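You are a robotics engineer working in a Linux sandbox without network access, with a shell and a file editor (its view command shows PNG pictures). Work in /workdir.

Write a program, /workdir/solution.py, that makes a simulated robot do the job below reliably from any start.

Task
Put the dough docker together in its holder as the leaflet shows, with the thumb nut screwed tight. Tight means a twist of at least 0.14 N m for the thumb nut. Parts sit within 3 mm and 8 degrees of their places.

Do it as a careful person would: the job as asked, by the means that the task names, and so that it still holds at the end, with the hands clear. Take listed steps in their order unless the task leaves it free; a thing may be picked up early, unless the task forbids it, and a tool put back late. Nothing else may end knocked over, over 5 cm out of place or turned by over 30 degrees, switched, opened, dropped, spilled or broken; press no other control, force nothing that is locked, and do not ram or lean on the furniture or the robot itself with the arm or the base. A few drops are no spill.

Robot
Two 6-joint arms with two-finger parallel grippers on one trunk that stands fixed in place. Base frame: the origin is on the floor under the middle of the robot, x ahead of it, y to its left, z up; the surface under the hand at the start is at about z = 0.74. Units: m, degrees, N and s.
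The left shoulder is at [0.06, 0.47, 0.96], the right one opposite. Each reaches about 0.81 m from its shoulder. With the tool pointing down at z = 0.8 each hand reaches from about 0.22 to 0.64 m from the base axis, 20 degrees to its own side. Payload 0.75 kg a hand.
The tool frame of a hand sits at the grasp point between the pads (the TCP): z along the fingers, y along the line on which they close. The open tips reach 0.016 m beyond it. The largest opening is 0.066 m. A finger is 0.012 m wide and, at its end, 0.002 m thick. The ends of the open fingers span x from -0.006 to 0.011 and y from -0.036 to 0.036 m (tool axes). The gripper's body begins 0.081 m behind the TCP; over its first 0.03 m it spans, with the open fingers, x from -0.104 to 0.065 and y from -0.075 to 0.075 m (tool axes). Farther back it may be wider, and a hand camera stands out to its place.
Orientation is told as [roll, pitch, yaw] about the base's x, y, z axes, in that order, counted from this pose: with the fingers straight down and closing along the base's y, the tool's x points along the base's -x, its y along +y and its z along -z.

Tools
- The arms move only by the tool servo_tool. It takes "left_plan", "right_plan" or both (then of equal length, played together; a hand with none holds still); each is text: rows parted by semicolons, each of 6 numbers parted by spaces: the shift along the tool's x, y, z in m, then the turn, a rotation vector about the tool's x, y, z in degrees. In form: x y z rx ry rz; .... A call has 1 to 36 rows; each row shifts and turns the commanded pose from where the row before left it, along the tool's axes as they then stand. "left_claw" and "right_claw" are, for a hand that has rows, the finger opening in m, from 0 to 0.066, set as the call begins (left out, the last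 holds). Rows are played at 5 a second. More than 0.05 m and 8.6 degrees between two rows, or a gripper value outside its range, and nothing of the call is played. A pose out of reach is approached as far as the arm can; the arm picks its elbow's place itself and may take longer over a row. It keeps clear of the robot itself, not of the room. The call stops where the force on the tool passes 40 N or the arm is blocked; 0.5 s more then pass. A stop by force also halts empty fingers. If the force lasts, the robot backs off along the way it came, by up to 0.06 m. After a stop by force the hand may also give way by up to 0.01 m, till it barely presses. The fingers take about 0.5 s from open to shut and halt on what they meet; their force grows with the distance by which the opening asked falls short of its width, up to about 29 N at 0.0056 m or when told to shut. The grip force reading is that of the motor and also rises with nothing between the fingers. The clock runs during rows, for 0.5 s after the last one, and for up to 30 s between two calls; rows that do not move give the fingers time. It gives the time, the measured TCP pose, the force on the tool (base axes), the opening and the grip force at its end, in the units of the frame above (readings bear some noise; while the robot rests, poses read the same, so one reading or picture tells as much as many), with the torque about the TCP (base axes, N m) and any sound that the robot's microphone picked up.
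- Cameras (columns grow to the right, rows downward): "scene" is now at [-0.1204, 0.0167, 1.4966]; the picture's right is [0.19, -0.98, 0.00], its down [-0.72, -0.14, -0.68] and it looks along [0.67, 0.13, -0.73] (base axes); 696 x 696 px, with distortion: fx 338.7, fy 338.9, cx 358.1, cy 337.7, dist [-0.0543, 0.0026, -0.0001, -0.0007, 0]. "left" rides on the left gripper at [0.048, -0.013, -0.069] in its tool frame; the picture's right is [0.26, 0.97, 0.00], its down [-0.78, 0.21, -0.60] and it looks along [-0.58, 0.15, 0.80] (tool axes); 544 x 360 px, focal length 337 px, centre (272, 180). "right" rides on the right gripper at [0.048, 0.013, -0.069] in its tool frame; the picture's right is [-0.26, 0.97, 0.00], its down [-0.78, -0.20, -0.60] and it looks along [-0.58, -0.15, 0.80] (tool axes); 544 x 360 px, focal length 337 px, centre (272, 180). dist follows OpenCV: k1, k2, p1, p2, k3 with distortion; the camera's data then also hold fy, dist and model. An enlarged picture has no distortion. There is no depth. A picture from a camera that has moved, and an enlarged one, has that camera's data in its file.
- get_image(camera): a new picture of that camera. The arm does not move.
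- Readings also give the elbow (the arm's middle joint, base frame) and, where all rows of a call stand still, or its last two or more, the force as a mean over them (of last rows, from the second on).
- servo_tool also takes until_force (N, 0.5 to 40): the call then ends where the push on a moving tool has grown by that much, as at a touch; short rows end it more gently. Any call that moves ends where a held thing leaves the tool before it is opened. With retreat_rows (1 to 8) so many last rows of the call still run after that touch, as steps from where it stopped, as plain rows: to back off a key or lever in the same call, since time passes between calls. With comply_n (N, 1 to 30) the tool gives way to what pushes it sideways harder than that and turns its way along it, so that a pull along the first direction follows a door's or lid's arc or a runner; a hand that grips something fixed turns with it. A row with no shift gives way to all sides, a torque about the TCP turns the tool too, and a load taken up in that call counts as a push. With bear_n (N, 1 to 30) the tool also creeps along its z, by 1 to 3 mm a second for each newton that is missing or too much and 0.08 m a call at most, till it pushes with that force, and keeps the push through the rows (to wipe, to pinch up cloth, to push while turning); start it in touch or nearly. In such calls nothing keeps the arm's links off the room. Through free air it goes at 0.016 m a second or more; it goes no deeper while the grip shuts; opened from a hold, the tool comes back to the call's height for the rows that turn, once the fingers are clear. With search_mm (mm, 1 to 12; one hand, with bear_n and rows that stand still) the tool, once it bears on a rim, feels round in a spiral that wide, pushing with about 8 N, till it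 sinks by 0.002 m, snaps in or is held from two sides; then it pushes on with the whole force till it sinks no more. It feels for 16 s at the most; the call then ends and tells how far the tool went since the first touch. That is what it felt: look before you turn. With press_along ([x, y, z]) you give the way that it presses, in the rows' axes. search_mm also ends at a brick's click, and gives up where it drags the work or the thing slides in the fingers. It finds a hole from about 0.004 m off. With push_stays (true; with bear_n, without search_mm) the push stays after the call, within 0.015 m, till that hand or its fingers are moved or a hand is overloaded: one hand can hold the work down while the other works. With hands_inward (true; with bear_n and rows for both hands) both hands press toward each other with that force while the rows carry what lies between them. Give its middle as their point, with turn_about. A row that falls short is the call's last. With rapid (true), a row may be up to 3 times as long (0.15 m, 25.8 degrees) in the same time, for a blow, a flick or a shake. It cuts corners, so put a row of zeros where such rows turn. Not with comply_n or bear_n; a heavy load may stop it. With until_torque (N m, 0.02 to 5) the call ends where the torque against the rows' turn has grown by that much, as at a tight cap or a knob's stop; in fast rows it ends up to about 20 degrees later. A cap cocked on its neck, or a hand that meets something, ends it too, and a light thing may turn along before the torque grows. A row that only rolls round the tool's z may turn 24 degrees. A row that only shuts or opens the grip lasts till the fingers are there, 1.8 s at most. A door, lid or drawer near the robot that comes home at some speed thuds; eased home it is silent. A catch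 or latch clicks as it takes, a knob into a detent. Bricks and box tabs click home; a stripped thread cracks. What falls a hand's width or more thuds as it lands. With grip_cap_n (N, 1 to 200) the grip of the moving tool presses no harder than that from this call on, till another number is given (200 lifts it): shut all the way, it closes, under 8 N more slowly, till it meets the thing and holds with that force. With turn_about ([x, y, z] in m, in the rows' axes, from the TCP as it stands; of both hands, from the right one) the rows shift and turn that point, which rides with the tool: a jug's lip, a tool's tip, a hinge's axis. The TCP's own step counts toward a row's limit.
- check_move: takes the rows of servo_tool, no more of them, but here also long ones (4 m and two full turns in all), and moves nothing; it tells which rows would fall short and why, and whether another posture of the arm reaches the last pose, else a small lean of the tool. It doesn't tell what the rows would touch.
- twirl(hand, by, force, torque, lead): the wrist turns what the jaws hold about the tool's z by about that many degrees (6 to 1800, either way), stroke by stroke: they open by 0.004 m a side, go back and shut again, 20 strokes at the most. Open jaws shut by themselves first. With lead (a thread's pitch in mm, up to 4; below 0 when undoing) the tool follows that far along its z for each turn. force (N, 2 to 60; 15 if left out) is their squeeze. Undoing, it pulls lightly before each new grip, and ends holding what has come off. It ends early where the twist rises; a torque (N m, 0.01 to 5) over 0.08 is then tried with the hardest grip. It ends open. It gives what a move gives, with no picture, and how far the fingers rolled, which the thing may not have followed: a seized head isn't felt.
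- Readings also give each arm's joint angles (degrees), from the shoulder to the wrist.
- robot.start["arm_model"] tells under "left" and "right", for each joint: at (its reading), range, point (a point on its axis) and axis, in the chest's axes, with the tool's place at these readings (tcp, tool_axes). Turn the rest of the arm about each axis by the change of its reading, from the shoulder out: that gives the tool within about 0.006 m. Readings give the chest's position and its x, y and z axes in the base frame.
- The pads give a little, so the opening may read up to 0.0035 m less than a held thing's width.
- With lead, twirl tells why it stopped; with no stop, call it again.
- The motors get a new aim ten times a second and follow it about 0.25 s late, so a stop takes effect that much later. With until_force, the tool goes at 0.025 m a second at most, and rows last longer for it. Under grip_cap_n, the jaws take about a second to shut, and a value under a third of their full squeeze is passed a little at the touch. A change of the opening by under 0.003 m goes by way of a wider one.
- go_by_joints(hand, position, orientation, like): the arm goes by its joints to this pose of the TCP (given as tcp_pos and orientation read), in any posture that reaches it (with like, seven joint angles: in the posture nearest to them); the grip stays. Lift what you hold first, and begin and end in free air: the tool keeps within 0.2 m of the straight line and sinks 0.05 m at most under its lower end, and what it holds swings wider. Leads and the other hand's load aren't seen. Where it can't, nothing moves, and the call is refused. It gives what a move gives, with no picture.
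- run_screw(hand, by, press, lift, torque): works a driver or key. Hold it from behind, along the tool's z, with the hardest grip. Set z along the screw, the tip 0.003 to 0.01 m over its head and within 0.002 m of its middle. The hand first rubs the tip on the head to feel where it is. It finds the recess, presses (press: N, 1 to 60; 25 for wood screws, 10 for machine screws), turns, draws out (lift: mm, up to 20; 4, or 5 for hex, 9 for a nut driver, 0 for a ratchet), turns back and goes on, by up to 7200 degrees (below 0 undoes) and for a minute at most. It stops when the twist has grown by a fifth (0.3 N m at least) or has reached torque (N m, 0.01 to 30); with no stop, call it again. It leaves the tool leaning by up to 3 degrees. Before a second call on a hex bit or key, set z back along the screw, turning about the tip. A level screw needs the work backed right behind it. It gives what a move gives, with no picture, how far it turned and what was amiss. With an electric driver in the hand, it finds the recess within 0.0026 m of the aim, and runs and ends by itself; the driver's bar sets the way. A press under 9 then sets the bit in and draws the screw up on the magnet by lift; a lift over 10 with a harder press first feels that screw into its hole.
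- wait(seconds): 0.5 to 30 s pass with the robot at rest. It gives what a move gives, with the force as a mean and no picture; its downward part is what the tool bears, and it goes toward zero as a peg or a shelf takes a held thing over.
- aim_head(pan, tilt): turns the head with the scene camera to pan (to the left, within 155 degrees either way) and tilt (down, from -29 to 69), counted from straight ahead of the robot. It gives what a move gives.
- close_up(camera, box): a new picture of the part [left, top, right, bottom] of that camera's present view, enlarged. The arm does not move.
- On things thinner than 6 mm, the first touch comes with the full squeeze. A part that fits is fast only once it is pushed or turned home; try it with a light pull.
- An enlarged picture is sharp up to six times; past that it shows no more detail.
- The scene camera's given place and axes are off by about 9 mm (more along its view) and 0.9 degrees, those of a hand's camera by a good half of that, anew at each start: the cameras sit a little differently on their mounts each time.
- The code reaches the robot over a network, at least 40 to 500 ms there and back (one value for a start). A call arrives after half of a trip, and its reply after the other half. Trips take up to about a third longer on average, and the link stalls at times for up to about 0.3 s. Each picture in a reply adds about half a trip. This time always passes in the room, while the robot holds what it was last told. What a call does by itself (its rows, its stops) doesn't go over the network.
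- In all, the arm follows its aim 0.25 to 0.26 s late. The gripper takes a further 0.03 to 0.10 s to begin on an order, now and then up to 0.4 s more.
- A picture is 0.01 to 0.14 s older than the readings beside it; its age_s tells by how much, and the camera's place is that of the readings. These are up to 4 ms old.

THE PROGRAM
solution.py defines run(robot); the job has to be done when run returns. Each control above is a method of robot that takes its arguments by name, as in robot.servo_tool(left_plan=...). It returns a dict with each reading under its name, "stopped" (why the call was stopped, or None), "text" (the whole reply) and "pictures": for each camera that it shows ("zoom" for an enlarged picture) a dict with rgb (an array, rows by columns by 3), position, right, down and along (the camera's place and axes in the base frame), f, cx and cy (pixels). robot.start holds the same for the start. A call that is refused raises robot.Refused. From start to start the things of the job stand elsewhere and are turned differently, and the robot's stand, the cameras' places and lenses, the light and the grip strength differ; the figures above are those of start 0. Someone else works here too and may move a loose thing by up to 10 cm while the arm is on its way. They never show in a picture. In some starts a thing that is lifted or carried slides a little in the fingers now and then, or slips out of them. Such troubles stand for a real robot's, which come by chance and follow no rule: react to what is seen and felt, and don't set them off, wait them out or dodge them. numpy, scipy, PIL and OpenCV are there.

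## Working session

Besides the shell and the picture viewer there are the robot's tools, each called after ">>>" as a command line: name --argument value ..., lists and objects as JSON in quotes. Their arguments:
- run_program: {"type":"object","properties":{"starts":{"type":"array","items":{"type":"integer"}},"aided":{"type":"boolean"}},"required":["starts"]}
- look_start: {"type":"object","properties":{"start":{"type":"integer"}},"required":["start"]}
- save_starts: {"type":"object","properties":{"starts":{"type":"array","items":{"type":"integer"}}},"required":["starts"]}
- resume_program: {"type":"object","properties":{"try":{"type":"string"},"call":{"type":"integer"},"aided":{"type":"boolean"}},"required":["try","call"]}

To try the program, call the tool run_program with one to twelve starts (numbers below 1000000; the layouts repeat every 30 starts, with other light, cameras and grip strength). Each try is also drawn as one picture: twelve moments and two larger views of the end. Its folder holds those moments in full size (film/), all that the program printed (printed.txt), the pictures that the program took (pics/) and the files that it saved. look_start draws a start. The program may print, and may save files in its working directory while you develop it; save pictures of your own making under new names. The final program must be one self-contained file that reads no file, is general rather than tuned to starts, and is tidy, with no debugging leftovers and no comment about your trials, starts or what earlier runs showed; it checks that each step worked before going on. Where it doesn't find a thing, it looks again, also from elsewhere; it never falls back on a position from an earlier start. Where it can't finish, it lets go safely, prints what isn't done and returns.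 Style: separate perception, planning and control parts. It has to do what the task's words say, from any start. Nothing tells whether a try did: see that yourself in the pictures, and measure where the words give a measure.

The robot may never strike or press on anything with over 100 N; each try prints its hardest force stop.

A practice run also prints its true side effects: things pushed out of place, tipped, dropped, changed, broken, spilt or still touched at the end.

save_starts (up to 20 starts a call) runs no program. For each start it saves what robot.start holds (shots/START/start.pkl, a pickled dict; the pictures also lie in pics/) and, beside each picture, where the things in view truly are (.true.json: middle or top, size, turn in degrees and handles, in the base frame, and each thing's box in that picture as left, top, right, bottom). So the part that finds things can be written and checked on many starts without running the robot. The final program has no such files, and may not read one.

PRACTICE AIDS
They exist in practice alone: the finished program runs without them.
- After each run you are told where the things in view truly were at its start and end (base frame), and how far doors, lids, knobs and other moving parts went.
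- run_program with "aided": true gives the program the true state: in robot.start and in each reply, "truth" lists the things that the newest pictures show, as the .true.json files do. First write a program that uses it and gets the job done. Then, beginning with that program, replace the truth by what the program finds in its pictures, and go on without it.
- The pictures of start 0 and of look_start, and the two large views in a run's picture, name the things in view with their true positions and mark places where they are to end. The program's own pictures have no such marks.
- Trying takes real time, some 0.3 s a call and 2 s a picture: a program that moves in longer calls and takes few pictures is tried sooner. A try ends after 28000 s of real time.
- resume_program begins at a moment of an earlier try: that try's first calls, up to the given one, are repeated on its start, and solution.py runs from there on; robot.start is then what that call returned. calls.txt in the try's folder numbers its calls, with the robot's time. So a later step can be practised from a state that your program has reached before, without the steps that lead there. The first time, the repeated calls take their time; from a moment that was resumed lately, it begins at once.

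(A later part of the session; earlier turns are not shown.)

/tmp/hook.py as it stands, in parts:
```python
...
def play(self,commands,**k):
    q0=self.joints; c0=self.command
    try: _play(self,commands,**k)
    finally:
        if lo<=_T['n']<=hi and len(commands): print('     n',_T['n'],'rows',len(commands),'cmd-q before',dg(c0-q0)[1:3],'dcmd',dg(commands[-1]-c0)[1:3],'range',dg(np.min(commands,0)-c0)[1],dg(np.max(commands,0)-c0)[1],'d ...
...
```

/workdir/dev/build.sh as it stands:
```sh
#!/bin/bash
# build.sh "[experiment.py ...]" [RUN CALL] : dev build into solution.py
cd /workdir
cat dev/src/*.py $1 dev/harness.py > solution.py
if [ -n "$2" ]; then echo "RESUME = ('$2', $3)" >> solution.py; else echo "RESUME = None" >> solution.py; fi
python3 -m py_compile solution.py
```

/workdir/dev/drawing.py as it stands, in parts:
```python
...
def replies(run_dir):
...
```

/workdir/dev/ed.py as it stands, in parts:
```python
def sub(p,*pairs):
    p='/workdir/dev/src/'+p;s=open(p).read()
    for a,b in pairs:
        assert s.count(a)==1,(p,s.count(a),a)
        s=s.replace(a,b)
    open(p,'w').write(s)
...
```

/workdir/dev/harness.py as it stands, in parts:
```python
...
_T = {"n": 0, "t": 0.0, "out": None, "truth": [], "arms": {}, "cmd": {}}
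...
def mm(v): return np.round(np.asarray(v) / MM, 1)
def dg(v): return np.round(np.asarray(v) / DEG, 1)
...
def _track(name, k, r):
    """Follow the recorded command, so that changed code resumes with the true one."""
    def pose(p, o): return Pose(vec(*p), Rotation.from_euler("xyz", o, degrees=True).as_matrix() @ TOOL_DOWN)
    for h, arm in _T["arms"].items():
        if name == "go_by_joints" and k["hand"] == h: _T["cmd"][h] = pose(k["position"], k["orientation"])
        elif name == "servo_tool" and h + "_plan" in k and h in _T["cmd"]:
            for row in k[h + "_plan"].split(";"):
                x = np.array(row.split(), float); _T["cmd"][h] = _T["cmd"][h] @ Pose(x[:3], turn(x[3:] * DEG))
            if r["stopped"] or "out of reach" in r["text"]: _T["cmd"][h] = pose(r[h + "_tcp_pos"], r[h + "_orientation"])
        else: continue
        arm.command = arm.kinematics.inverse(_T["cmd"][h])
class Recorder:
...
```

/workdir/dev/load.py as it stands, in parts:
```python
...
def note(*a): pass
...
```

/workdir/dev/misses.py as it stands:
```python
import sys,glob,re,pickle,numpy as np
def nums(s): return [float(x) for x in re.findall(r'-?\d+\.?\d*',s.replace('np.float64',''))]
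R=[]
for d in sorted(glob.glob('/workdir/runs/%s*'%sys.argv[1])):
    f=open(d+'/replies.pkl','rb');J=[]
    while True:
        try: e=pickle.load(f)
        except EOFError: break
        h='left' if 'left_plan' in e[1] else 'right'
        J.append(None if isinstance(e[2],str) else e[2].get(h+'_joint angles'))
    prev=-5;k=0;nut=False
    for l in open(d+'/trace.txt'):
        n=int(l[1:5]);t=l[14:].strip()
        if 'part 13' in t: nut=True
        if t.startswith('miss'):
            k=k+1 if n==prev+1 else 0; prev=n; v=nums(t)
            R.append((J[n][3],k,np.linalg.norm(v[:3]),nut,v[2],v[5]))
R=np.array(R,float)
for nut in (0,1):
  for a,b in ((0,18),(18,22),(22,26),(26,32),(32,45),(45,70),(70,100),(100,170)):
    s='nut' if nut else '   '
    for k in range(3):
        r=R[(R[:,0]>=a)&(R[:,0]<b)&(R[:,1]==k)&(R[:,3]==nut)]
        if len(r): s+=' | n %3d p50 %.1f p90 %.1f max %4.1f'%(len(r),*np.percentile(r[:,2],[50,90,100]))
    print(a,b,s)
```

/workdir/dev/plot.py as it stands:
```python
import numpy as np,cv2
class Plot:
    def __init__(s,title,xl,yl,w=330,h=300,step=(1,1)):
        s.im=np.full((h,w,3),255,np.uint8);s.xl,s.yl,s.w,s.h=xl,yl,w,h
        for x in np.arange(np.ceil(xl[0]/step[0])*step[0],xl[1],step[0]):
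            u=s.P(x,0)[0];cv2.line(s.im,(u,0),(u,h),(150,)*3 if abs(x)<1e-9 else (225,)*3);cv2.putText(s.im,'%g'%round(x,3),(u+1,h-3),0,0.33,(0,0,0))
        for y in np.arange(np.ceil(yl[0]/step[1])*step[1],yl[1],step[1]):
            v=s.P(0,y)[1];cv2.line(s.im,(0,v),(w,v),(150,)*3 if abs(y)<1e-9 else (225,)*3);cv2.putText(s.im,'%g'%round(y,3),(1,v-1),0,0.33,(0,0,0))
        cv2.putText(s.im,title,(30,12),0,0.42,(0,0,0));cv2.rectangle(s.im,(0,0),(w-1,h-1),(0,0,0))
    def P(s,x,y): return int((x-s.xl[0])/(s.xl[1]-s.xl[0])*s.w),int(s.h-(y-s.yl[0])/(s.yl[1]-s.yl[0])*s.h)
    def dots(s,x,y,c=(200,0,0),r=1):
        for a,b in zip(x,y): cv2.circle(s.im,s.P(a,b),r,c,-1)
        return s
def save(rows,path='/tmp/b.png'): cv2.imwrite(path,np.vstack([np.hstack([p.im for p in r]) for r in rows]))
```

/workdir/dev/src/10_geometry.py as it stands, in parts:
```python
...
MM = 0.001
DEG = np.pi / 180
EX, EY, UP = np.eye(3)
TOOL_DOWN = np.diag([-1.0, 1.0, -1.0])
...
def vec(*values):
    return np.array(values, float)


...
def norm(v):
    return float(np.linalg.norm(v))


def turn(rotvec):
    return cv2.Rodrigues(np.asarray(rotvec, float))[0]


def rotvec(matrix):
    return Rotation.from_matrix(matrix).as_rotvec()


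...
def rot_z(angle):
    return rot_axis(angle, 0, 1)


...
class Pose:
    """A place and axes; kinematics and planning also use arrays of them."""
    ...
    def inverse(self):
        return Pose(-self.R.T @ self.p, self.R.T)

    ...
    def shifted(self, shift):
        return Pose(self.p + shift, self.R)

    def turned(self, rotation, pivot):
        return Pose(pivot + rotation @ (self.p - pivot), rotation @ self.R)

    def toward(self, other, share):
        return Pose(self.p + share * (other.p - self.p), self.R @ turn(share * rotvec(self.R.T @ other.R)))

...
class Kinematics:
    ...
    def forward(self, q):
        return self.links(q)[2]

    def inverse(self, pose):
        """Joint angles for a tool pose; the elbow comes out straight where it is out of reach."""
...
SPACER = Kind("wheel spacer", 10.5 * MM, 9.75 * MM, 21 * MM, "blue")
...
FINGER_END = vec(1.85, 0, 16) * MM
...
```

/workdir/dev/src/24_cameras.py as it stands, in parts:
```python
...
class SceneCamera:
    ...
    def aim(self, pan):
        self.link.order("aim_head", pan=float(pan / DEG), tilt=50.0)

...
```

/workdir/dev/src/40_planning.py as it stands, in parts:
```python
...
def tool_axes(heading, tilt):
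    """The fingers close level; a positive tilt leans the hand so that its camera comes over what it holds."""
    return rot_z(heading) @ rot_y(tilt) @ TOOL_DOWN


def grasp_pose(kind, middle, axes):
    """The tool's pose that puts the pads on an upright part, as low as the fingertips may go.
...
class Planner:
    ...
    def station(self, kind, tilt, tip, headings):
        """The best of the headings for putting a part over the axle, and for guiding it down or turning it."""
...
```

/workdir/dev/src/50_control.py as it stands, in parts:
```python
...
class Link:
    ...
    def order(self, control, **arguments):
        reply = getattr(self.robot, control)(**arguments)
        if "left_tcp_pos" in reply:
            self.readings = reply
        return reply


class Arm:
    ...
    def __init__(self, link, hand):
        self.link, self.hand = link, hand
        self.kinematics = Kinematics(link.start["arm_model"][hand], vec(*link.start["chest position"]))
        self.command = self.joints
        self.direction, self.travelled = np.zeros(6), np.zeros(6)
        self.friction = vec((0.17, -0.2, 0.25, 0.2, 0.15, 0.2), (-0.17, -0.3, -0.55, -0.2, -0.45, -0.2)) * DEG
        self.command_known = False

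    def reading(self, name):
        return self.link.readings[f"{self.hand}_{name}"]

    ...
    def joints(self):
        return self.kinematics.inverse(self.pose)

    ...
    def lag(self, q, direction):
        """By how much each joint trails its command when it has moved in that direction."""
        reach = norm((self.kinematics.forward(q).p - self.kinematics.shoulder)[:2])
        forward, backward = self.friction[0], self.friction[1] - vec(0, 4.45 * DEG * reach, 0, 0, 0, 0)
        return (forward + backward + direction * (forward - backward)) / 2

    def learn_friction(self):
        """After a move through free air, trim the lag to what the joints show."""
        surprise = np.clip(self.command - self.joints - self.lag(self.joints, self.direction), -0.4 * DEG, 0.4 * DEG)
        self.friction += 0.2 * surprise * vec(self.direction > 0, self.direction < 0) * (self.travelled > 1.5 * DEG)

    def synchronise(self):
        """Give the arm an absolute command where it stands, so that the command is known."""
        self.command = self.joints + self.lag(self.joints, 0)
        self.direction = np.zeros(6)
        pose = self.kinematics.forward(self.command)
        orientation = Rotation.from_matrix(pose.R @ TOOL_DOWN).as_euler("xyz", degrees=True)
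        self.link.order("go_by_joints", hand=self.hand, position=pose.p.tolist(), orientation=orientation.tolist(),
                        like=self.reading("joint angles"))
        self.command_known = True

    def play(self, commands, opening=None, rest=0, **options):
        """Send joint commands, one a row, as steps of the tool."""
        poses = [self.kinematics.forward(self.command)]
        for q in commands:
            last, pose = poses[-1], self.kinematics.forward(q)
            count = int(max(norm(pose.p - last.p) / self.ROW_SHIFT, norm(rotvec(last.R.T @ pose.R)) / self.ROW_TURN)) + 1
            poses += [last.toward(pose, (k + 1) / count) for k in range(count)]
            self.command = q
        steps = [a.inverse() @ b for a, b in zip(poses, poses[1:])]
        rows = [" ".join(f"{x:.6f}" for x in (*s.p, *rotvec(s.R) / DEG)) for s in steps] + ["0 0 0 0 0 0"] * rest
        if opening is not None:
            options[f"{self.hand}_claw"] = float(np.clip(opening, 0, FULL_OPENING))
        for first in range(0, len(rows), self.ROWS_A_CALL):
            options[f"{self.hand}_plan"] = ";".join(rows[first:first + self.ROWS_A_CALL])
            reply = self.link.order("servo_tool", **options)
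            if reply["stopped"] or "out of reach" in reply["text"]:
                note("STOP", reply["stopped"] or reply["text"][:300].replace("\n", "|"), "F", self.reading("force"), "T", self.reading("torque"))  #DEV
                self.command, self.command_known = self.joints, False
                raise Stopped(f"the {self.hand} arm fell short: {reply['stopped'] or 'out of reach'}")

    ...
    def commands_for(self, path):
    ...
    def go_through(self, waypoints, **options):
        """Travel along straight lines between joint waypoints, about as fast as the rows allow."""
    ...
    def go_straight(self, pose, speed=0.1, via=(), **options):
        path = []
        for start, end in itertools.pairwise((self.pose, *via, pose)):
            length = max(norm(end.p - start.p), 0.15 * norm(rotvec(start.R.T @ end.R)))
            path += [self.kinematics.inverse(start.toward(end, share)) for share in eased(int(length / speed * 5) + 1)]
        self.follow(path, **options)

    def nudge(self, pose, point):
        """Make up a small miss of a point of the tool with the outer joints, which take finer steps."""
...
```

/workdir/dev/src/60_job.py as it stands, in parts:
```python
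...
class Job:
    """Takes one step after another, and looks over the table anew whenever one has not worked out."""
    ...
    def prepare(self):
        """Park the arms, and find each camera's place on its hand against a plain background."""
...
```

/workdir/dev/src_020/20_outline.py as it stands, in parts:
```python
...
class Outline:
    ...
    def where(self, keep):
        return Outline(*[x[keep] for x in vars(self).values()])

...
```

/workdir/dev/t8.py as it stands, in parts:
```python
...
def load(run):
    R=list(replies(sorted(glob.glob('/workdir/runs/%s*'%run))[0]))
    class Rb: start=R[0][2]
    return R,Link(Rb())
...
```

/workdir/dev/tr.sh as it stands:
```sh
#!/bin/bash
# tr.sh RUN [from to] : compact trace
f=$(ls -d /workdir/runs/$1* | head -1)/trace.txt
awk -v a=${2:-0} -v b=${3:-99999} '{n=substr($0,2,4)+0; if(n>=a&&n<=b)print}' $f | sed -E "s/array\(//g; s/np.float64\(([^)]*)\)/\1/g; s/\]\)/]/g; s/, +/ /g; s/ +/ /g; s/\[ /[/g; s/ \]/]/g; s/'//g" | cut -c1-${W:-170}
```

```bash
cd /workdir
cp -r dev/src dev/src_022
cat > /tmp/e.py <<'E'
exec(open('/workdir/dev/ed.py').read())
sub('50_control.py',
('''        self.command = self.joints
        self.direction, self.travelled''','''        self.command, self.aim = self.joints, self.pose
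        self.direction, self.travelled'''),
('''        pose = self.kinematics.forward(self.command)
        orientation = Rotation.from_matrix(pose.R @ TOOL_DOWN).as_euler("xyz", degrees=True)
        self.link.order("go_by_joints", hand=self.hand, position=pose.p.tolist(), orientation=orientation.tolist(),
                        like=self.reading("joint angles"))
        self.command_known = True
''','''        self.aim = self.kinematics.forward(self.command)
        orientation = Rotation.from_matrix(self.aim.R @ TOOL_DOWN).as_euler("xyz", degrees=True)
        self.link.order("go_by_joints", hand=self.hand, position=self.aim.p.tolist(), orientation=orientation.tolist(),
                        like=self.reading("joint angles"))
        self.command_known = True

    def row_to(self, pose):
        """A row that takes the tool's aim to that pose. It is rounded as the robot will, so that no error builds up."""
        step = self.aim.inverse() @ pose
        shift, rotation = step.p.round(4), (rotvec(step.R) / DEG).round(2)
        self.aim = self.aim @ Pose(shift, turn(rotation * DEG))
        return " ".join(f"{x:.4f}" for x in (*shift, *rotation))
'''),
('''        poses = [self.kinematics.forward(self.command)]
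        for q in commands:
            last, pose = poses[-1], self.kinematics.forward(q)
''','''        rows = []
        for q in commands:
            last, pose = self.aim, self.kinematics.forward(q)
'''),
('''            poses += [last.toward(pose, (k + 1) / count) for k in range(count)]
            self.command = q
        steps = [a.inverse() @ b for a, b in zip(poses, poses[1:])]
        rows = [" ".join(f"{x:.6f}" for x in (*s.p, *rotvec(s.R) / DEG)) for s in steps] + ["0 0 0 0 0 0"] * rest
''','''            rows += [self.row_to(last.toward(pose, (k + 1) / count)) for k in range(count)]
            self.command = q
        rows += ["0 0 0 0 0 0"] * rest
'''))
sub('../harness.py',('_T["cmd"][h] @ Pose(x[:3], turn(x[3:] * DEG))','_T["cmd"][h] @ Pose(x[:3].round(4), turn(x[3:].round(2) * DEG))'),
('arm.command = arm.kinematics.inverse(_T["cmd"][h])','arm.command, arm.aim = arm.kinematics.inverse(_T["cmd"][h]), _T["cmd"][h]'))
E
cat dev/ed.py; python3 /tmp/e.py; cat dev/x30.py | head -40
```

```text
def sub(p,*pairs):
    p='/workdir/dev/src/'+p;s=open(p).read()
    for a,b in pairs:
        assert s.count(a)==1,(p,s.count(a),a)
        s=s.replace(a,b)
    open(p,'w').write(s)
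def between(p,a,b,new):
    """replace from the start of a up to (not including) b; b=None: to the end"""
    p='/workdir/dev/src/'+p;s=open(p).read();assert s.count(a)==1,(p,s.count(a),a)
    i=s.index(a);j=len(s) if b is None else s.index(b,i+1)
    open(p,'w').write(s[:i]+new+s[j:])

# ---- experiment: hub grip
def run(robot):
    job = Job(robot); job.prepare(); w = job.world
    T = robot.start["truth"]; F = [t for t in T if t["name"] == "docker frame"][0]["centre"]
    w.holder = Pose(vec(F[0], F[1] + .096, .74), rot_z(-90 * DEG)); w.leaflet = Pose(w.holder.p + vec(.19, 0, 0))
    w.parts = [Part(k, Pose(vec(*t["centre"]), rot_z(t["yaw"] * DEG))) for t in T for k in KINDS if k.name == t["name"]]
    tilts = iter([20, 30, 10, 35, -25, 0, 15, 25])
    for part in [p for p in w.parts if p.kind is WHEEL]:
        tilt = next(tilts) * DEG
        g = cheapest(g for h in job.hands.values() for g in h.planner.grasps(part, w.solids(part), [tilt]))
        if g is None or g.cost > 4: note("skip", dg(tilt)); continue
        hand = job.hand(g.hand); note("=== wheel", mm(part.pose.p), g.hand, dg(g.heading), dg(g.tilt), round(g.cost, 1))
        try:
            hand.take(part, g); note("   load", mm(hand.load.pose.p), dg(hand.load.pose.axis), dg(wrap(hand.load.pose.yaw, WHEEL.period)))
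            hand.check_load(); note("   seen", mm(hand.load.pose.p), dg(hand.load.pose.axis), dg(wrap(hand.load.pose.yaw, WHEEL.period)))
            hand.park()
            hand.check_load(); note("   after", mm(hand.load.pose.p), dg(hand.load.pose.axis), dg(wrap(hand.load.pose.yaw, WHEEL.period)), mm(hand.arm.opening))
            hand.put_down(part.pose.p, hand.grasp)
        except Trouble as e:
            note("TROUBLE", e); hand.load = None
```

```bash
cd /workdir; cat > dev/x31.py <<'E'

# ---- experiment: fine positioning
def parked(arm, path, idle):
    commands = arm.commands_for(path)
    arm.direction = np.where(idle, 0, arm.direction); q = arm.joints
    return [np.where(idle, q + arm.lag(q, 0), c) for c in commands]
def nudge2(arm, pose, point, first, wz):
    q = arm.joints
    here, probes = arm.kinematics.forward(q), arm.kinematics.forward(q + 1e-4 * np.eye(6)[first:])
    w = vec(1, 1, wz)
    shifts = (probes.p + probes.R @ point - here.out(point)) / 1e-4 * w
    turns = rotvec(probes.R @ here.R.T) / 1e-4
    miss = np.r_[(pose.out(point) - here.out(point)) * w, 0.01 * rotvec(pose.R @ here.R.T)]
    dq = np.r_[np.zeros(first), np.linalg.lstsq(np.c_[shifts, 0.01 * turns].T, miss, rcond=None)[0]]
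    arm.play(parked(arm, [q + dq], np.abs(dq) < arm.NOTICEABLE), rest=1)
def run(robot):
    job = Job(robot); job.prepare(); w = job.world
    for hand in job.hands.values():
        arm, pl = hand.arm, hand.planner
        for rep, (x, y, tilt) in enumerate([(.45, .02, 30), (.5, .1, 20), (.4, -.05, 20), (.5, .0, 35), (.45, .15, 25), (.45, -.02, 25)]):
            tip = vec(x, y * (1 if hand.name == "left" else -1), 1.0)
            st = pl.station(SPACER, tilt * DEG, tip, pl.HEADINGS)
            if not np.isfinite(st.cost): continue
            seat = grasp_pose(SPACER, tip, tool_axes(st.heading, st.tilt))
            for variant in "ABC":
                far = seat.turned(rot_z(0.3), tip).shifted(vec(-.08, .1 if hand.name == "left" else -.1, .04))
                arm.go_through([arm.joints, arm.kinematics.inverse(far)], rest=1)
                arm.go_through([arm.joints, arm.kinematics.inverse(seat.shifted(25 * MM * UP))], rest=1)
                at = seat.shifted(6 * MM * UP); arm.go_straight(at, 0.08, rest=1); arm.learn_friction()
                out = [arm.pose.out(FINGER_END) - at.out(FINGER_END)]
                for k in range(3):
                    if variant == "A": arm.nudge(at, FINGER_END)
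                    elif variant == "B": nudge2(arm, at, FINGER_END, 3, 0.1)
                    else: nudge2(arm, at, FINGER_END, 2, 1)
                    out.append(arm.pose.out(FINGER_END) - at.out(FINGER_END))
                for drop in (0, 8):
                    low = seat.shifted(-drop * MM * UP); arm.go_straight(low, 0.025, rest=1)
                    out.append(arm.pose.out(FINGER_END) - low.out(FINGER_END))
                note("RES", variant, dg(arm.joints[2]), *mm(np.ravel(out)))
        hand.arm.go_through([arm.joints, hand.resting])
E
dev/build.sh dev/x31.py
```

```text
(no output)
```

>>> run_program --starts '[7,17]' --aided true

```text
start 7: the program ran to its end; ended at 319 s after 200 calls; force stops 0; side effects: none; picture: runs/023_start7/film.png
truly, at the start (base frame, m): end bush middle [0.367, -0.193, 0.745], turned 121.0 degrees; pin wheel middle [0.326, 0.091, 0.746], turned 96.0 degrees; wheel spacer middle [0.379, -0.07, 0.745], turned -89.0 degrees; pin wheel middle [0.358, 0.189, 0.746], turned -37.0 degrees; wheel spacer middle [0.307, -0.196, 0.745], turned 20.0 degrees; pin wheel middle [0.536, 0.171, 0.746], turned 0.0 degrees; wheel spacer middle [0.564, -0.057, 0.745], turned -173.0 degrees; pin wheel middle [0.274, -0.011, 0.746], turned -143.0 degrees; wheel spacer middle [0.514, -0.215, 0.745], turned 150.0 degrees; pin wheel middle [0.334, 0.282, 0.746], turned 3.0 degrees; wheel spacer middle [0.443, -0.221, 0.745], turned -127.0 degrees; pin wheel middle [0.523, -0.136, 0.746], turned -106.0 degrees; end bush middle [0.234, -0.257, 0.745], turned -91.0 degrees; thumb nut middle [0.353, -0.249, 0.75], turned 24.0 degrees; docker frame middle [0.45, -0.076, 0.842], turned -90.0 degrees
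truly, at the end (base frame, m): end bush middle [0.367, -0.193, 0.745], turned 121.0 degrees; pin wheel middle [0.326, 0.091, 0.746], turned 96.0 degrees; wheel spacer middle [0.379, -0.07, 0.745], turned -89.0 degrees; pin wheel middle [0.358, 0.189, 0.746], turned -37.0 degrees; wheel spacer middle [0.307, -0.196, 0.745], turned 20.0 degrees; pin wheel middle [0.536, 0.171, 0.746], turned 0.0 degrees; wheel spacer middle [0.564, -0.057, 0.745], turned -173.0 degrees; pin wheel middle [0.274, -0.011, 0.746], turned -143.0 degrees; wheel spacer middle [0.514, -0.215, 0.745], turned 150.0 degrees; pin wheel middle [0.334, 0.282, 0.746], turned 3.0 degrees; wheel spacer middle [0.443, -0.221, 0.745], turned -127.0 degrees; pin wheel middle [0.523, -0.136, 0.746], turned -106.0 degrees; end bush middle [0.234, -0.257, 0.745], turned -91.0 degrees; thumb nut middle [0.353, -0.249, 0.75], turned 24.0 degrees; heart batter mould middle [0.337, -0.53, 0.759], turned -82.0 degrees; pizza box front wall middle [0.31, 0.61, 0.741], turned to -0.0 degrees (shut 90.0, open 0.0)
truly, parts that move: pizza box front wall turns from 90 (shut) to 0 (open) degrees: -0 at the start, -0 to -0 on the way, -0 at the end

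start 17: the program ran to its end; ended at 316 s after 200 calls; force stops 0; side effects: none; picture: runs/023_start17/film.png
truly, at the start (base frame, m): end bush middle [0.355, -0.268, 0.745], turned -113.0 degrees; pin wheel middle [0.294, 0.003, 0.746], turned -13.0 degrees; wheel spacer middle [0.317, 0.197, 0.745], turned -124.0 degrees; pin wheel middle [0.291, 0.319, 0.746], turned 159.0 degrees; wheel spacer middle [0.551, 0.14, 0.745], turned -32.0 degrees; pin wheel middle [0.282, 0.127, 0.746], turned 143.0 degrees; wheel spacer middle [0.405, -0.131, 0.745], turned -90.0 degrees; pin wheel middle [0.718, 0.25, 0.746], turned -84.0 degrees; wheel spacer middle [0.355, -0.184, 0.745], turned 165.0 degrees; pin wheel middle [0.52, -0.093, 0.746], turned -98.0 degrees; wheel spacer middle [0.275, -0.215, 0.745], turned 111.0 degrees; pin wheel middle [0.411, 0.165, 0.746], turned -11.0 degrees; end bush middle [0.411, -0.264, 0.745], turned -26.0 degrees; thumb nut middle [0.488, -0.278, 0.75], turned -40.0 degrees; docker frame middle [0.45, -0.076, 0.842], turned -90.0 degrees
truly, at the end (base frame, m): end bush middle [0.355, -0.268, 0.745], turned -113.0 degrees; pin wheel middle [0.294, 0.003, 0.746], turned -13.0 degrees; wheel spacer middle [0.317, 0.197, 0.745], turned -124.0 degrees; pin wheel middle [0.291, 0.319, 0.746], turned 159.0 degrees; wheel spacer middle [0.551, 0.14, 0.745], turned -32.0 degrees; pin wheel middle [0.282, 0.127, 0.746], turned 143.0 degrees; wheel spacer middle [0.405, -0.131, 0.745], turned -90.0 degrees; pin wheel middle [0.718, 0.25, 0.746], turned -84.0 degrees; wheel spacer middle [0.355, -0.184, 0.745], turned 165.0 degrees; pin wheel middle [0.52, -0.093, 0.746], turned -98.0 degrees; wheel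 spacer middle [0.275, -0.215, 0.745], turned 111.0 degrees; pin wheel middle [0.411, 0.165, 0.746], turned -11.0 degrees; end bush middle [0.411, -0.264, 0.745], turned -26.0 degrees; thumb nut middle [0.488, -0.278, 0.75], turned -40.0 degrees; pizza box front wall middle [0.31, 0.61, 0.741], turned to -0.0 degrees (shut 90.0, open 0.0); pizza box middle [0.406, 0.61, 0.741], turned -90.0 degrees
truly, parts that move: pizza box front wall turns from 90 (shut) to 0 (open) degrees: -0 at the start, -0 to -0 on the way, -0 at the end
```

```bash
cd /workdir; cat > /tmp/r.py <<'E'
import glob,numpy as np,sys
np.set_printoptions(precision=2,suppress=True,linewidth=200)
R={}
for d in glob.glob('/workdir/runs/%s_*'%sys.argv[1]):
    for l in open(d+'/trace.txt'):
        if 'RES' in l: t=l.split('RES')[1].split(); R.setdefault(t[0],[]).append(np.array(t[2:],float).reshape(-1,3))
for v,a in R.items():
    a=np.array(a);lat=np.linalg.norm(a[...,:2],axis=2)
    print(v,len(a),'lat rms',np.sqrt((lat**2).mean(0)),'max',lat.max(0));print('      z mean',a[...,2].mean(0),'sd',a[...,2].std(0))
E
python3 /tmp/r.py 023
```

```text
A 16 lat rms [0.92 1.07 1.03 0.79 0.73 0.87] max [1.57 2.62 3.04 1.49 1.4  2.06]
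      z mean [ 0.38  0.59 -0.3  -0.46 -2.1   0.89] sd [1.24 1.63 1.11 1.22 2.15 0.9 ]
B 16 lat rms [1.32 1.   0.82 0.76 0.95 0.69] max [2.33 1.87 1.93 1.32 1.96 1.24]
      z mean [-0.31 -0.46 -1.1  -1.14 -1.04  0.81] sd [1.35 1.75 1.58 1.68 1.51 1.85]
C 16 lat rms [1.4  0.92 0.61 0.99 0.83 0.95] max [2.42 2.28 1.2  2.11 1.75 1.61]
      z mean [ 0.17 -0.28  0.22  0.01 -0.57 -0.36] sd [1.25 2.04 1.99 1.74 1.43 1.47]
```

```bash
cd /workdir; for r in runs/022_*; do grep -E -B2 "stack [0-9]+ (None|-?[0-9]{2}\.|-?[5-9]\.)" $r/trace.txt | grep -E "tip|stack" | sed -E "s/array\(//g; s/np.float64\(([^)]*)\)/\1/g; s/\]\)/]/g; s/, +/ /g; s/ +/ /g; s/'//g" | paste - - | cut -c1-190 | sed "s|^|${r:9} |"; done; ls dev/sets | head -30; ls dev/*.py | tr '\n' ' '
```

```text
start13 [ 138 297.3] tip 0.83 ([453.5 23.9 929. ] [4.3 1.9 0.9] [-1.6 -0.5]) {face: 1.0 cone: 0.72 flanks: 0.75}	[ 139 297.3] stack 3 None
start13 [ 192 402.0] tip 0.78 ([454.5 23.5 930. ] [1.8 1.4 2.7] [-2.7 1.4]) {face: 1.0 cone: 0.72 flanks: 0.61}	[ 193 402.0] stack 5 None
start13 [ 199 417.6] tip 0.76 ([454.2 24.1 929.8] [ 0.3 0.3 -0.2] [-3.7 -0.2]) {face: 1.0 cone: 0.66 flanks: 0.61}	[ 200 417.6] stack 5 None
start13 [ 249 529.4] tip 0.74 ([454.2 24. 930. ] [ 1. -0.1 0.1] [-0.3 1.2]) {face: 1.0 cone: 0.56 flanks: 0.64}	[ 250 529.4] stack 7 None
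start13 [ 256 544.8] tip 0.77 ([454. 24.1 930.5] [-0.1 -0.2 0.4] [-2.4 2.4]) {face: 1.0 cone: 0.59 flanks: 0.71}	[ 257 544.8] stack 7 None
start13 [ 283 599.1] tip 0.83 ([433.7 48.9 933.7] [-1.2 0.6 -0.1] [-5. 3.]) {face: 0.75 cone: 0.94 flanks: 0.79}	[ 284 599.1] stack 8 19.2
start13 [ 516 1192.7] tip 0.89 ([445.1 28.8 938.7] [-2.6 -2.5 -2. ] [-2.3 -1.6]) {face: 1.0 cone: 0.84 flanks: 0.82}	[ 517 1192.7] stack 10 None
start17 [ 121 263.1] tip 0.82 ([452.8 13.9 931.8] [-2.7 0.9 2.8] [-5.1 -0.6]) {cone: 0.75 face: 1.0 flanks: 0.68}	[ 122 263.1] stack 3 None
020_start1.pkl
020_start10.pkl
020_start12.pkl
020_start15.pkl
020_start17.pkl
020_start3.pkl
020_start4.pkl
020_start5.pkl
020_start6.pkl
020_start7.pkl
020_start8.pkl
020_start9.pkl
scene020_start1.pkl
scene020_start12.pkl
scene020_start17.pkl
scene020_start4.pkl
scene020_start5.pkl
scene020_start6.pkl
scene020_start7.pkl
scene020_start8.pkl
dev/an5.py dev/ba.py dev/calls.py dev/dims.py dev/drawing.py dev/e1.py dev/e2.py dev/e3.py dev/e4.py dev/e5.py dev/ed.py dev/fing.py dev/fing2.py dev/harness.py dev/hook_dump.py dev/hook_dump2.py dev/ins.py dev/joints.py dev/lib.py dev/load.py dev/meas.py dev/misses.py dev/mock.py dev/mont.py dev/nuts.py dev/pics.py dev/plot.py dev/replay.py dev/sv.py dev/t1.py dev/t10.py dev/t11.py dev/t12.py dev/t13.py dev/t14.py dev/t15.py dev/t2.py dev/t20.py dev/t21.py dev/t22.py dev/t23.py dev/t3.py dev/t4.py dev/t5.py dev/t6.py dev/t7.py dev/t8.py dev/t9.py dev/texts.py dev/truths.py dev/vis.py dev/x1.py dev/x2.py dev/x3.py dev/x30.py dev/x31.py dev/x4.py dev/x5.py dev/xcommon.py 
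```

```bash
cd /workdir; dev/tr.sh 022_start13 143 166 | grep -E "tip|axle|fit|stack"; dev/tr.sh 022_start13 168 188 | grep -E "tip|axle|fit|stack"; cat dev/hook_dump.py; python3 dev/ins.py 022_start13 -v | tail -12
```

```text
[145 313.5] tip 0.85 ([453.4 24.1 928.] [0.3 0.3 -0.8] [0.7 -4.]) {face: 1.0 cone: 0.59 flanks: 0.96}
[146 313.5] fit wheel spacer 1.0 ([3.4 1.1 -1.] [0.9 -3.8] 0.0) {rim: 1.0 bore: 1.0}
[146 313.5] stack 3 1.0
[146 313.5] axle [453.2 23. 927.1] [-0.7 -4.4] q [-45.2 49.4 43.3 -10.6 70.3 -147.8]
[148 318.6] fit pin wheel 0.92 ([-0.1 -0. -6.9] [2.4 -1.3] 12.3) {rim: 1.0 exit: 0.82 pins: 0.85 bore: 1.0}
[150 321.3] fit pin wheel 0.63 ([-3.5 -2.1 1.3] [2.3 -1.9] 12.0) {rim: 0.56 exit: 0.43 pins: 0.62 bore: 0.94}
[160 337.3] fit pin wheel 0.72 ([-0.2 -4.2 -0.5] [0. -3.3] -0.4) {rim: 0.69 exit: 0.64 pins: 0.62 bore: 0.97}
[165 344.6] on tip [0.1 -0. -3.9] [3.9 -5.3 1.6] -0.2
[170 352.7] tip 0.83 ([452.6 22.9 926.8] [-0.5 -0.1 -0.4] [0.3 -2.7]) {face: 1.0 cone: 0.62 flanks: 0.86}
[171 352.7] fit pin wheel 0.67 ([1.3 2.6 1.1] [2.3 -3.5] -3.3) {rim: 0.67 pins: 0.64 bore: 0.87}
[171 352.7] stack 4 -1.0
[171 352.7] axle [452.7 22.1 927.3] [-0. -3.9] q [-44.8 44.8 53.6 -12.3 59.1 -150.4]
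[174 366.1] fit wheel spacer 0.98 ([4.1 -4.1 -4.2] [-1.1 -3.8] 0.0) {rim: 1.0 exit: 1.0 foot: 0.87 bore: 1.0}
[176 369.1] fit wheel spacer 0.87 ([2.5 1.2 1.7] [-0.6 -4.7] 0.0) {rim: 1.0 exit: 1.0 bore: 0.56}
[183 388.5] fit wheel spacer 0.98 ([-0.5 -0.6 -0.2] [0.8 -4.8] 0.0) {rim: 1.0 exit: 0.86 bore: 1.0}
[187 394.6] on tip [-0.4 0.3 -8.] [-0.3 0.3 0.0] 0.3
import atexit
_D={'tip':[],'holder':[]}
def _v(view): return dict(rgb=cv2.imencode('.png',view.rgb)[1],pose=(view.pose.p,view.pose.R),f=view.f,centre=view.centre,tool=view.tool and (view.tool.p,view.tool.R),opening=view.opening)
_last={}
_oclose=HandCamera.close
def _close(self,*a):
    _last['v']=v=_oclose(self,*a);return v
HandCamera.close=_close
_otip=HandCamera.locate_tip
def _tip(self,guess,doubt,bare):
    r=_otip(self,guess,doubt,bare)
    _D['tip'].append(dict(n=_T['n'],hand=self.arm.hand,view=_v(_last['v']),guess=guess,doubt=doubt,bare=bare,res=r and (r.p,r.R),frame=[t for t in _T['truth'] if 'frame' in t['name']]));return r
HandCamera.locate_tip=_tip
_oh=Surveyor.holder_in
def _h(self,view):
    v=_v(view);r=_oh(self,view);h=self.world.holder
    _D['holder'].append(dict(n=_T['n'],view=v,guess=(h.p,h.R),res=r and (r.p,r.R),truth=_T['truth']));return r
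Surveyor.holder_in=_h
atexit.register(lambda: pickle.dump(_D,open('/workdir/dev/sets/%s.pkl'%os.path.basename(run_dir),'wb')))
start13 103 1 pin wheel -0.9 -11.0 -9.0 2.0 1 [1] 1.6 [0.7, -1.9, -72.7, 0.0, -2.1, 2.7]
start13 130 2 wheel spacer -1.7 -8.8 -5.9 2.9 0 [0] 2.9 [-0.3, -0.8, -70.5, 0.7, 1.7, 1.5]
start13 165 3 pin wheel 1.0 -3.9 -3.0 0.9 3 [1] 1.8 [-0.5, 0.6, -69.2, -1.5, -0.7, 2.9]
start13 187 4 wheel spacer -1.0 -8.0 -6.9 1.1 1 [1] -0.3 [-1.0, -1.0, -68.2, -0.7, 1.1, 2.7]
start13 217 5 pin wheel None -6.0 -1.0 5.0 4 [1] 3.1 [-1.3, -1.1, -69.5, -0.8, -2.5, 1.8]
start13 241 6 wheel spacer -0.6 -9.6 -7.9 1.7 2 [1] -0.5 [-1.2, -0.8, -71.3, -0.9, 1.9, 2.2]
start13 271 7 pin wheel None -7.0 0.0 7.0 8 [1] 4.3 [2.4, -8.2, -47.7, 3.4, 0.0, -0.1]
start13 340 7 pin wheel 1.1 -6.3 -6.0 0.3 7 [7] 4.0 [0.5, -6.3, -59.3, 6.7, -9.0, 6.0]
start13 392 8 wheel spacer -2.7 -8.8 -7.9 0.9 9 [7] 0.3 [4.5, -4.8, -62.7, -0.8, -4.8, 4.8]
start13 442 9 pin wheel 0.8 -2.6 -2.0 0.6 7 [7] 2.7 [8.1, -7.0, -2.4, 0.0, 2.6, 26.1]
start13 571 9 pin wheel 1.3 -10.4 -8.0 2.4 180 [0] 3.2 [-1.9, 0.9, -56.9, 1.7, -0.5, 2.1]
start13 622 10 wheel spacer 0.4 -6.8 -6.9 -0.1 1 [0] 2.4 [0.3, 0.2, -42.2, -0.1, 1.0, 1.8]
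```

```bash
cd /workdir; cat > dev/yaws.py <<'E'
import sys,pickle,glob,re,numpy as np
W=lambda a:(a+15)%30-15
for d in sorted(glob.glob('/workdir/runs/%s*'%sys.argv[1])):
    f=open(d+'/replies.pkl','rb');T=[]
    while True:
        try: e=pickle.load(f)
        except EOFError: break
        T.append([] if isinstance(e[2],str) else e[2].get('truth') or [])
    def wy(n,z0,z1):
        c=[t for t in T[n] if t['name']=='pin wheel' and z0<t['centre'][2]<z1]
        if not c: return None
        c=max(c,key=lambda t:t['centre'][2]); return int(W(c['yaw']))
    kind=None;out=[]
    for l in open(d+'/trace.txt'):
        n=int(l[1:5]); t=l[14:]
        if '=== part' in t: kind='pin wheel' in t; idx=int(t.split()[2])
        elif kind and 'on tip' in t: a=wy(n-1,0.92,1)
        elif kind and t.strip().startswith('down'):
            z=0.7949+0.02175*(idx//2)
            later=[wy(k,z-.005,z+.005) for k in range(n+1,len(T))];later=[y for y in later if y is not None]
            out.append('%s>%s>%s>%s'%(a,wy(n,z-.005,1),later[0] if later else None,later[-1] if later else None))
    print(d[-7:],'  '.join(out))
E
python3 dev/yaws.py 022
```

```text
start10 2>2>1>0  2>3>2>1  3>4>4>3  3>3>2>1  11>11>12>11  1>1>1>2
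start11 5>6>-3>-2  4>5>7>8  6>6>1>1  2>2>3>3  2>3>3>3  -3>-3>-2>-2
start13 -2>-2>-2>-2  3>3>0>-2  3>4>5>2  4>12>10>11  5>6>10>11  9>12>4>4  4>4>4>4
start15 -4>-4>0>0  -1>-2>0>0  -3>-3>-3>-4  -2>-2>-2>-3  -1>-1>-1>-2  -6>-5>-5>0
start16 7>7>-3>-2  3>2>-1>-2  3>4>7>6  2>2>6>4  3>3>2>4  4>4>4>1
start17 -1>-1>-1>-2  2>2>-1>-2  2>2>4>3  3>3>3>3  5>5>5>4  -3>-4>-4>-4
start18 -2>-2>0>0  -3>-4>0>0  -2>-3>-1>-2  -4>-4>-4>-5  2>2>2>0  -4>-4>-3>-4
start19 3>3>-1>-2  4>4>3>3  5>5>5>4  3>3>3>4  6>6>6>6  -1>-1>-1>-2
start30 -2>-3>3>5  -3>-2>-2>-1  -1>-2>3>3  -3>-3>-3>0  -13>-12>-12>-9  -2>-1>-1>0
start32 0>1>4>4  1>1>6>6  -2>-1>-1>-1  -1>-1>1>1  1>0>1>1
_start4 -2>-2>-2>-2  3>3>2>2  2>3>5>5  3>4>1>0  4>4>5>4  2>2>2>0
_start7 0>1>-1>-1  -1>0>1>5  -5>-5>-2>2  -3>-4>-3>4  -2>-2>-3>1  6>6>6>-1
```

```bash
cd /workdir; ls; ls dev dev/src; wc -l dev/src/*.py; cat dev/build.sh
```

```text
__pycache__
dev
pics
runs
shots
solution.py
start0
dev:
an5.py
ba.py
build.sh
calls.py
dims.py
drawing.py
e1.py
e2.py
e3.py
e4.py
e5.py
ed.py
fing.pkl
fing.py
fing2.py
harness.py
hook_dump.py
hook_dump2.py
ins.py
joints.py
lib.py
load.py
meas.py
misses.py
mock.py
mont.py
nuts.py
pics.py
plot.py
replay.py
scenecal0.pkl
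sets
src
src_020
src_022
sv.py
t1.py
t10.py
t11.py
t12.py
t13.py
t14.py
t15.py
t2.py
t20.py
t21.py
t22.py
t23.py
t3.py
t4.py
t5.py
t6.py
t7.py
t8.py
t9.py
texts.py
tr.sh
truths.py
vis.py
x1.py
x2.py
x3.py
x30.py
x31.py
x4.py
x5.py
xcommon.py
yaws.py

dev/src:
10_geometry.py
20_outline.py
22_shapes.py
24_cameras.py
26_survey.py
40_planning.py
42_strategy.py
50_control.py
52_hand.py
53_nut.py
54_survey.py
60_job.py
   319 dev/src/10_geometry.py
   241 dev/src/20_outline.py
   117 dev/src/22_shapes.py
   189 dev/src/24_cameras.py
   148 dev/src/26_survey.py
   357 dev/src/40_planning.py
   142 dev/src/42_strategy.py
   196 dev/src/50_control.py
   280 dev/src/52_hand.py
   125 dev/src/53_nut.py
   147 dev/src/54_survey.py
   127 dev/src/60_job.py
  2388 total
#!/bin/bash
# build.sh "[experiment.py ...]" [RUN CALL] : dev build into solution.py
cd /workdir
cat dev/src/*.py $1 dev/harness.py > solution.py
if [ -n "$2" ]; then echo "RESUME = ('$2', $3)" >> solution.py; else echo "RESUME = None" >> solution.py; fi
python3 -m py_compile solution.py
```

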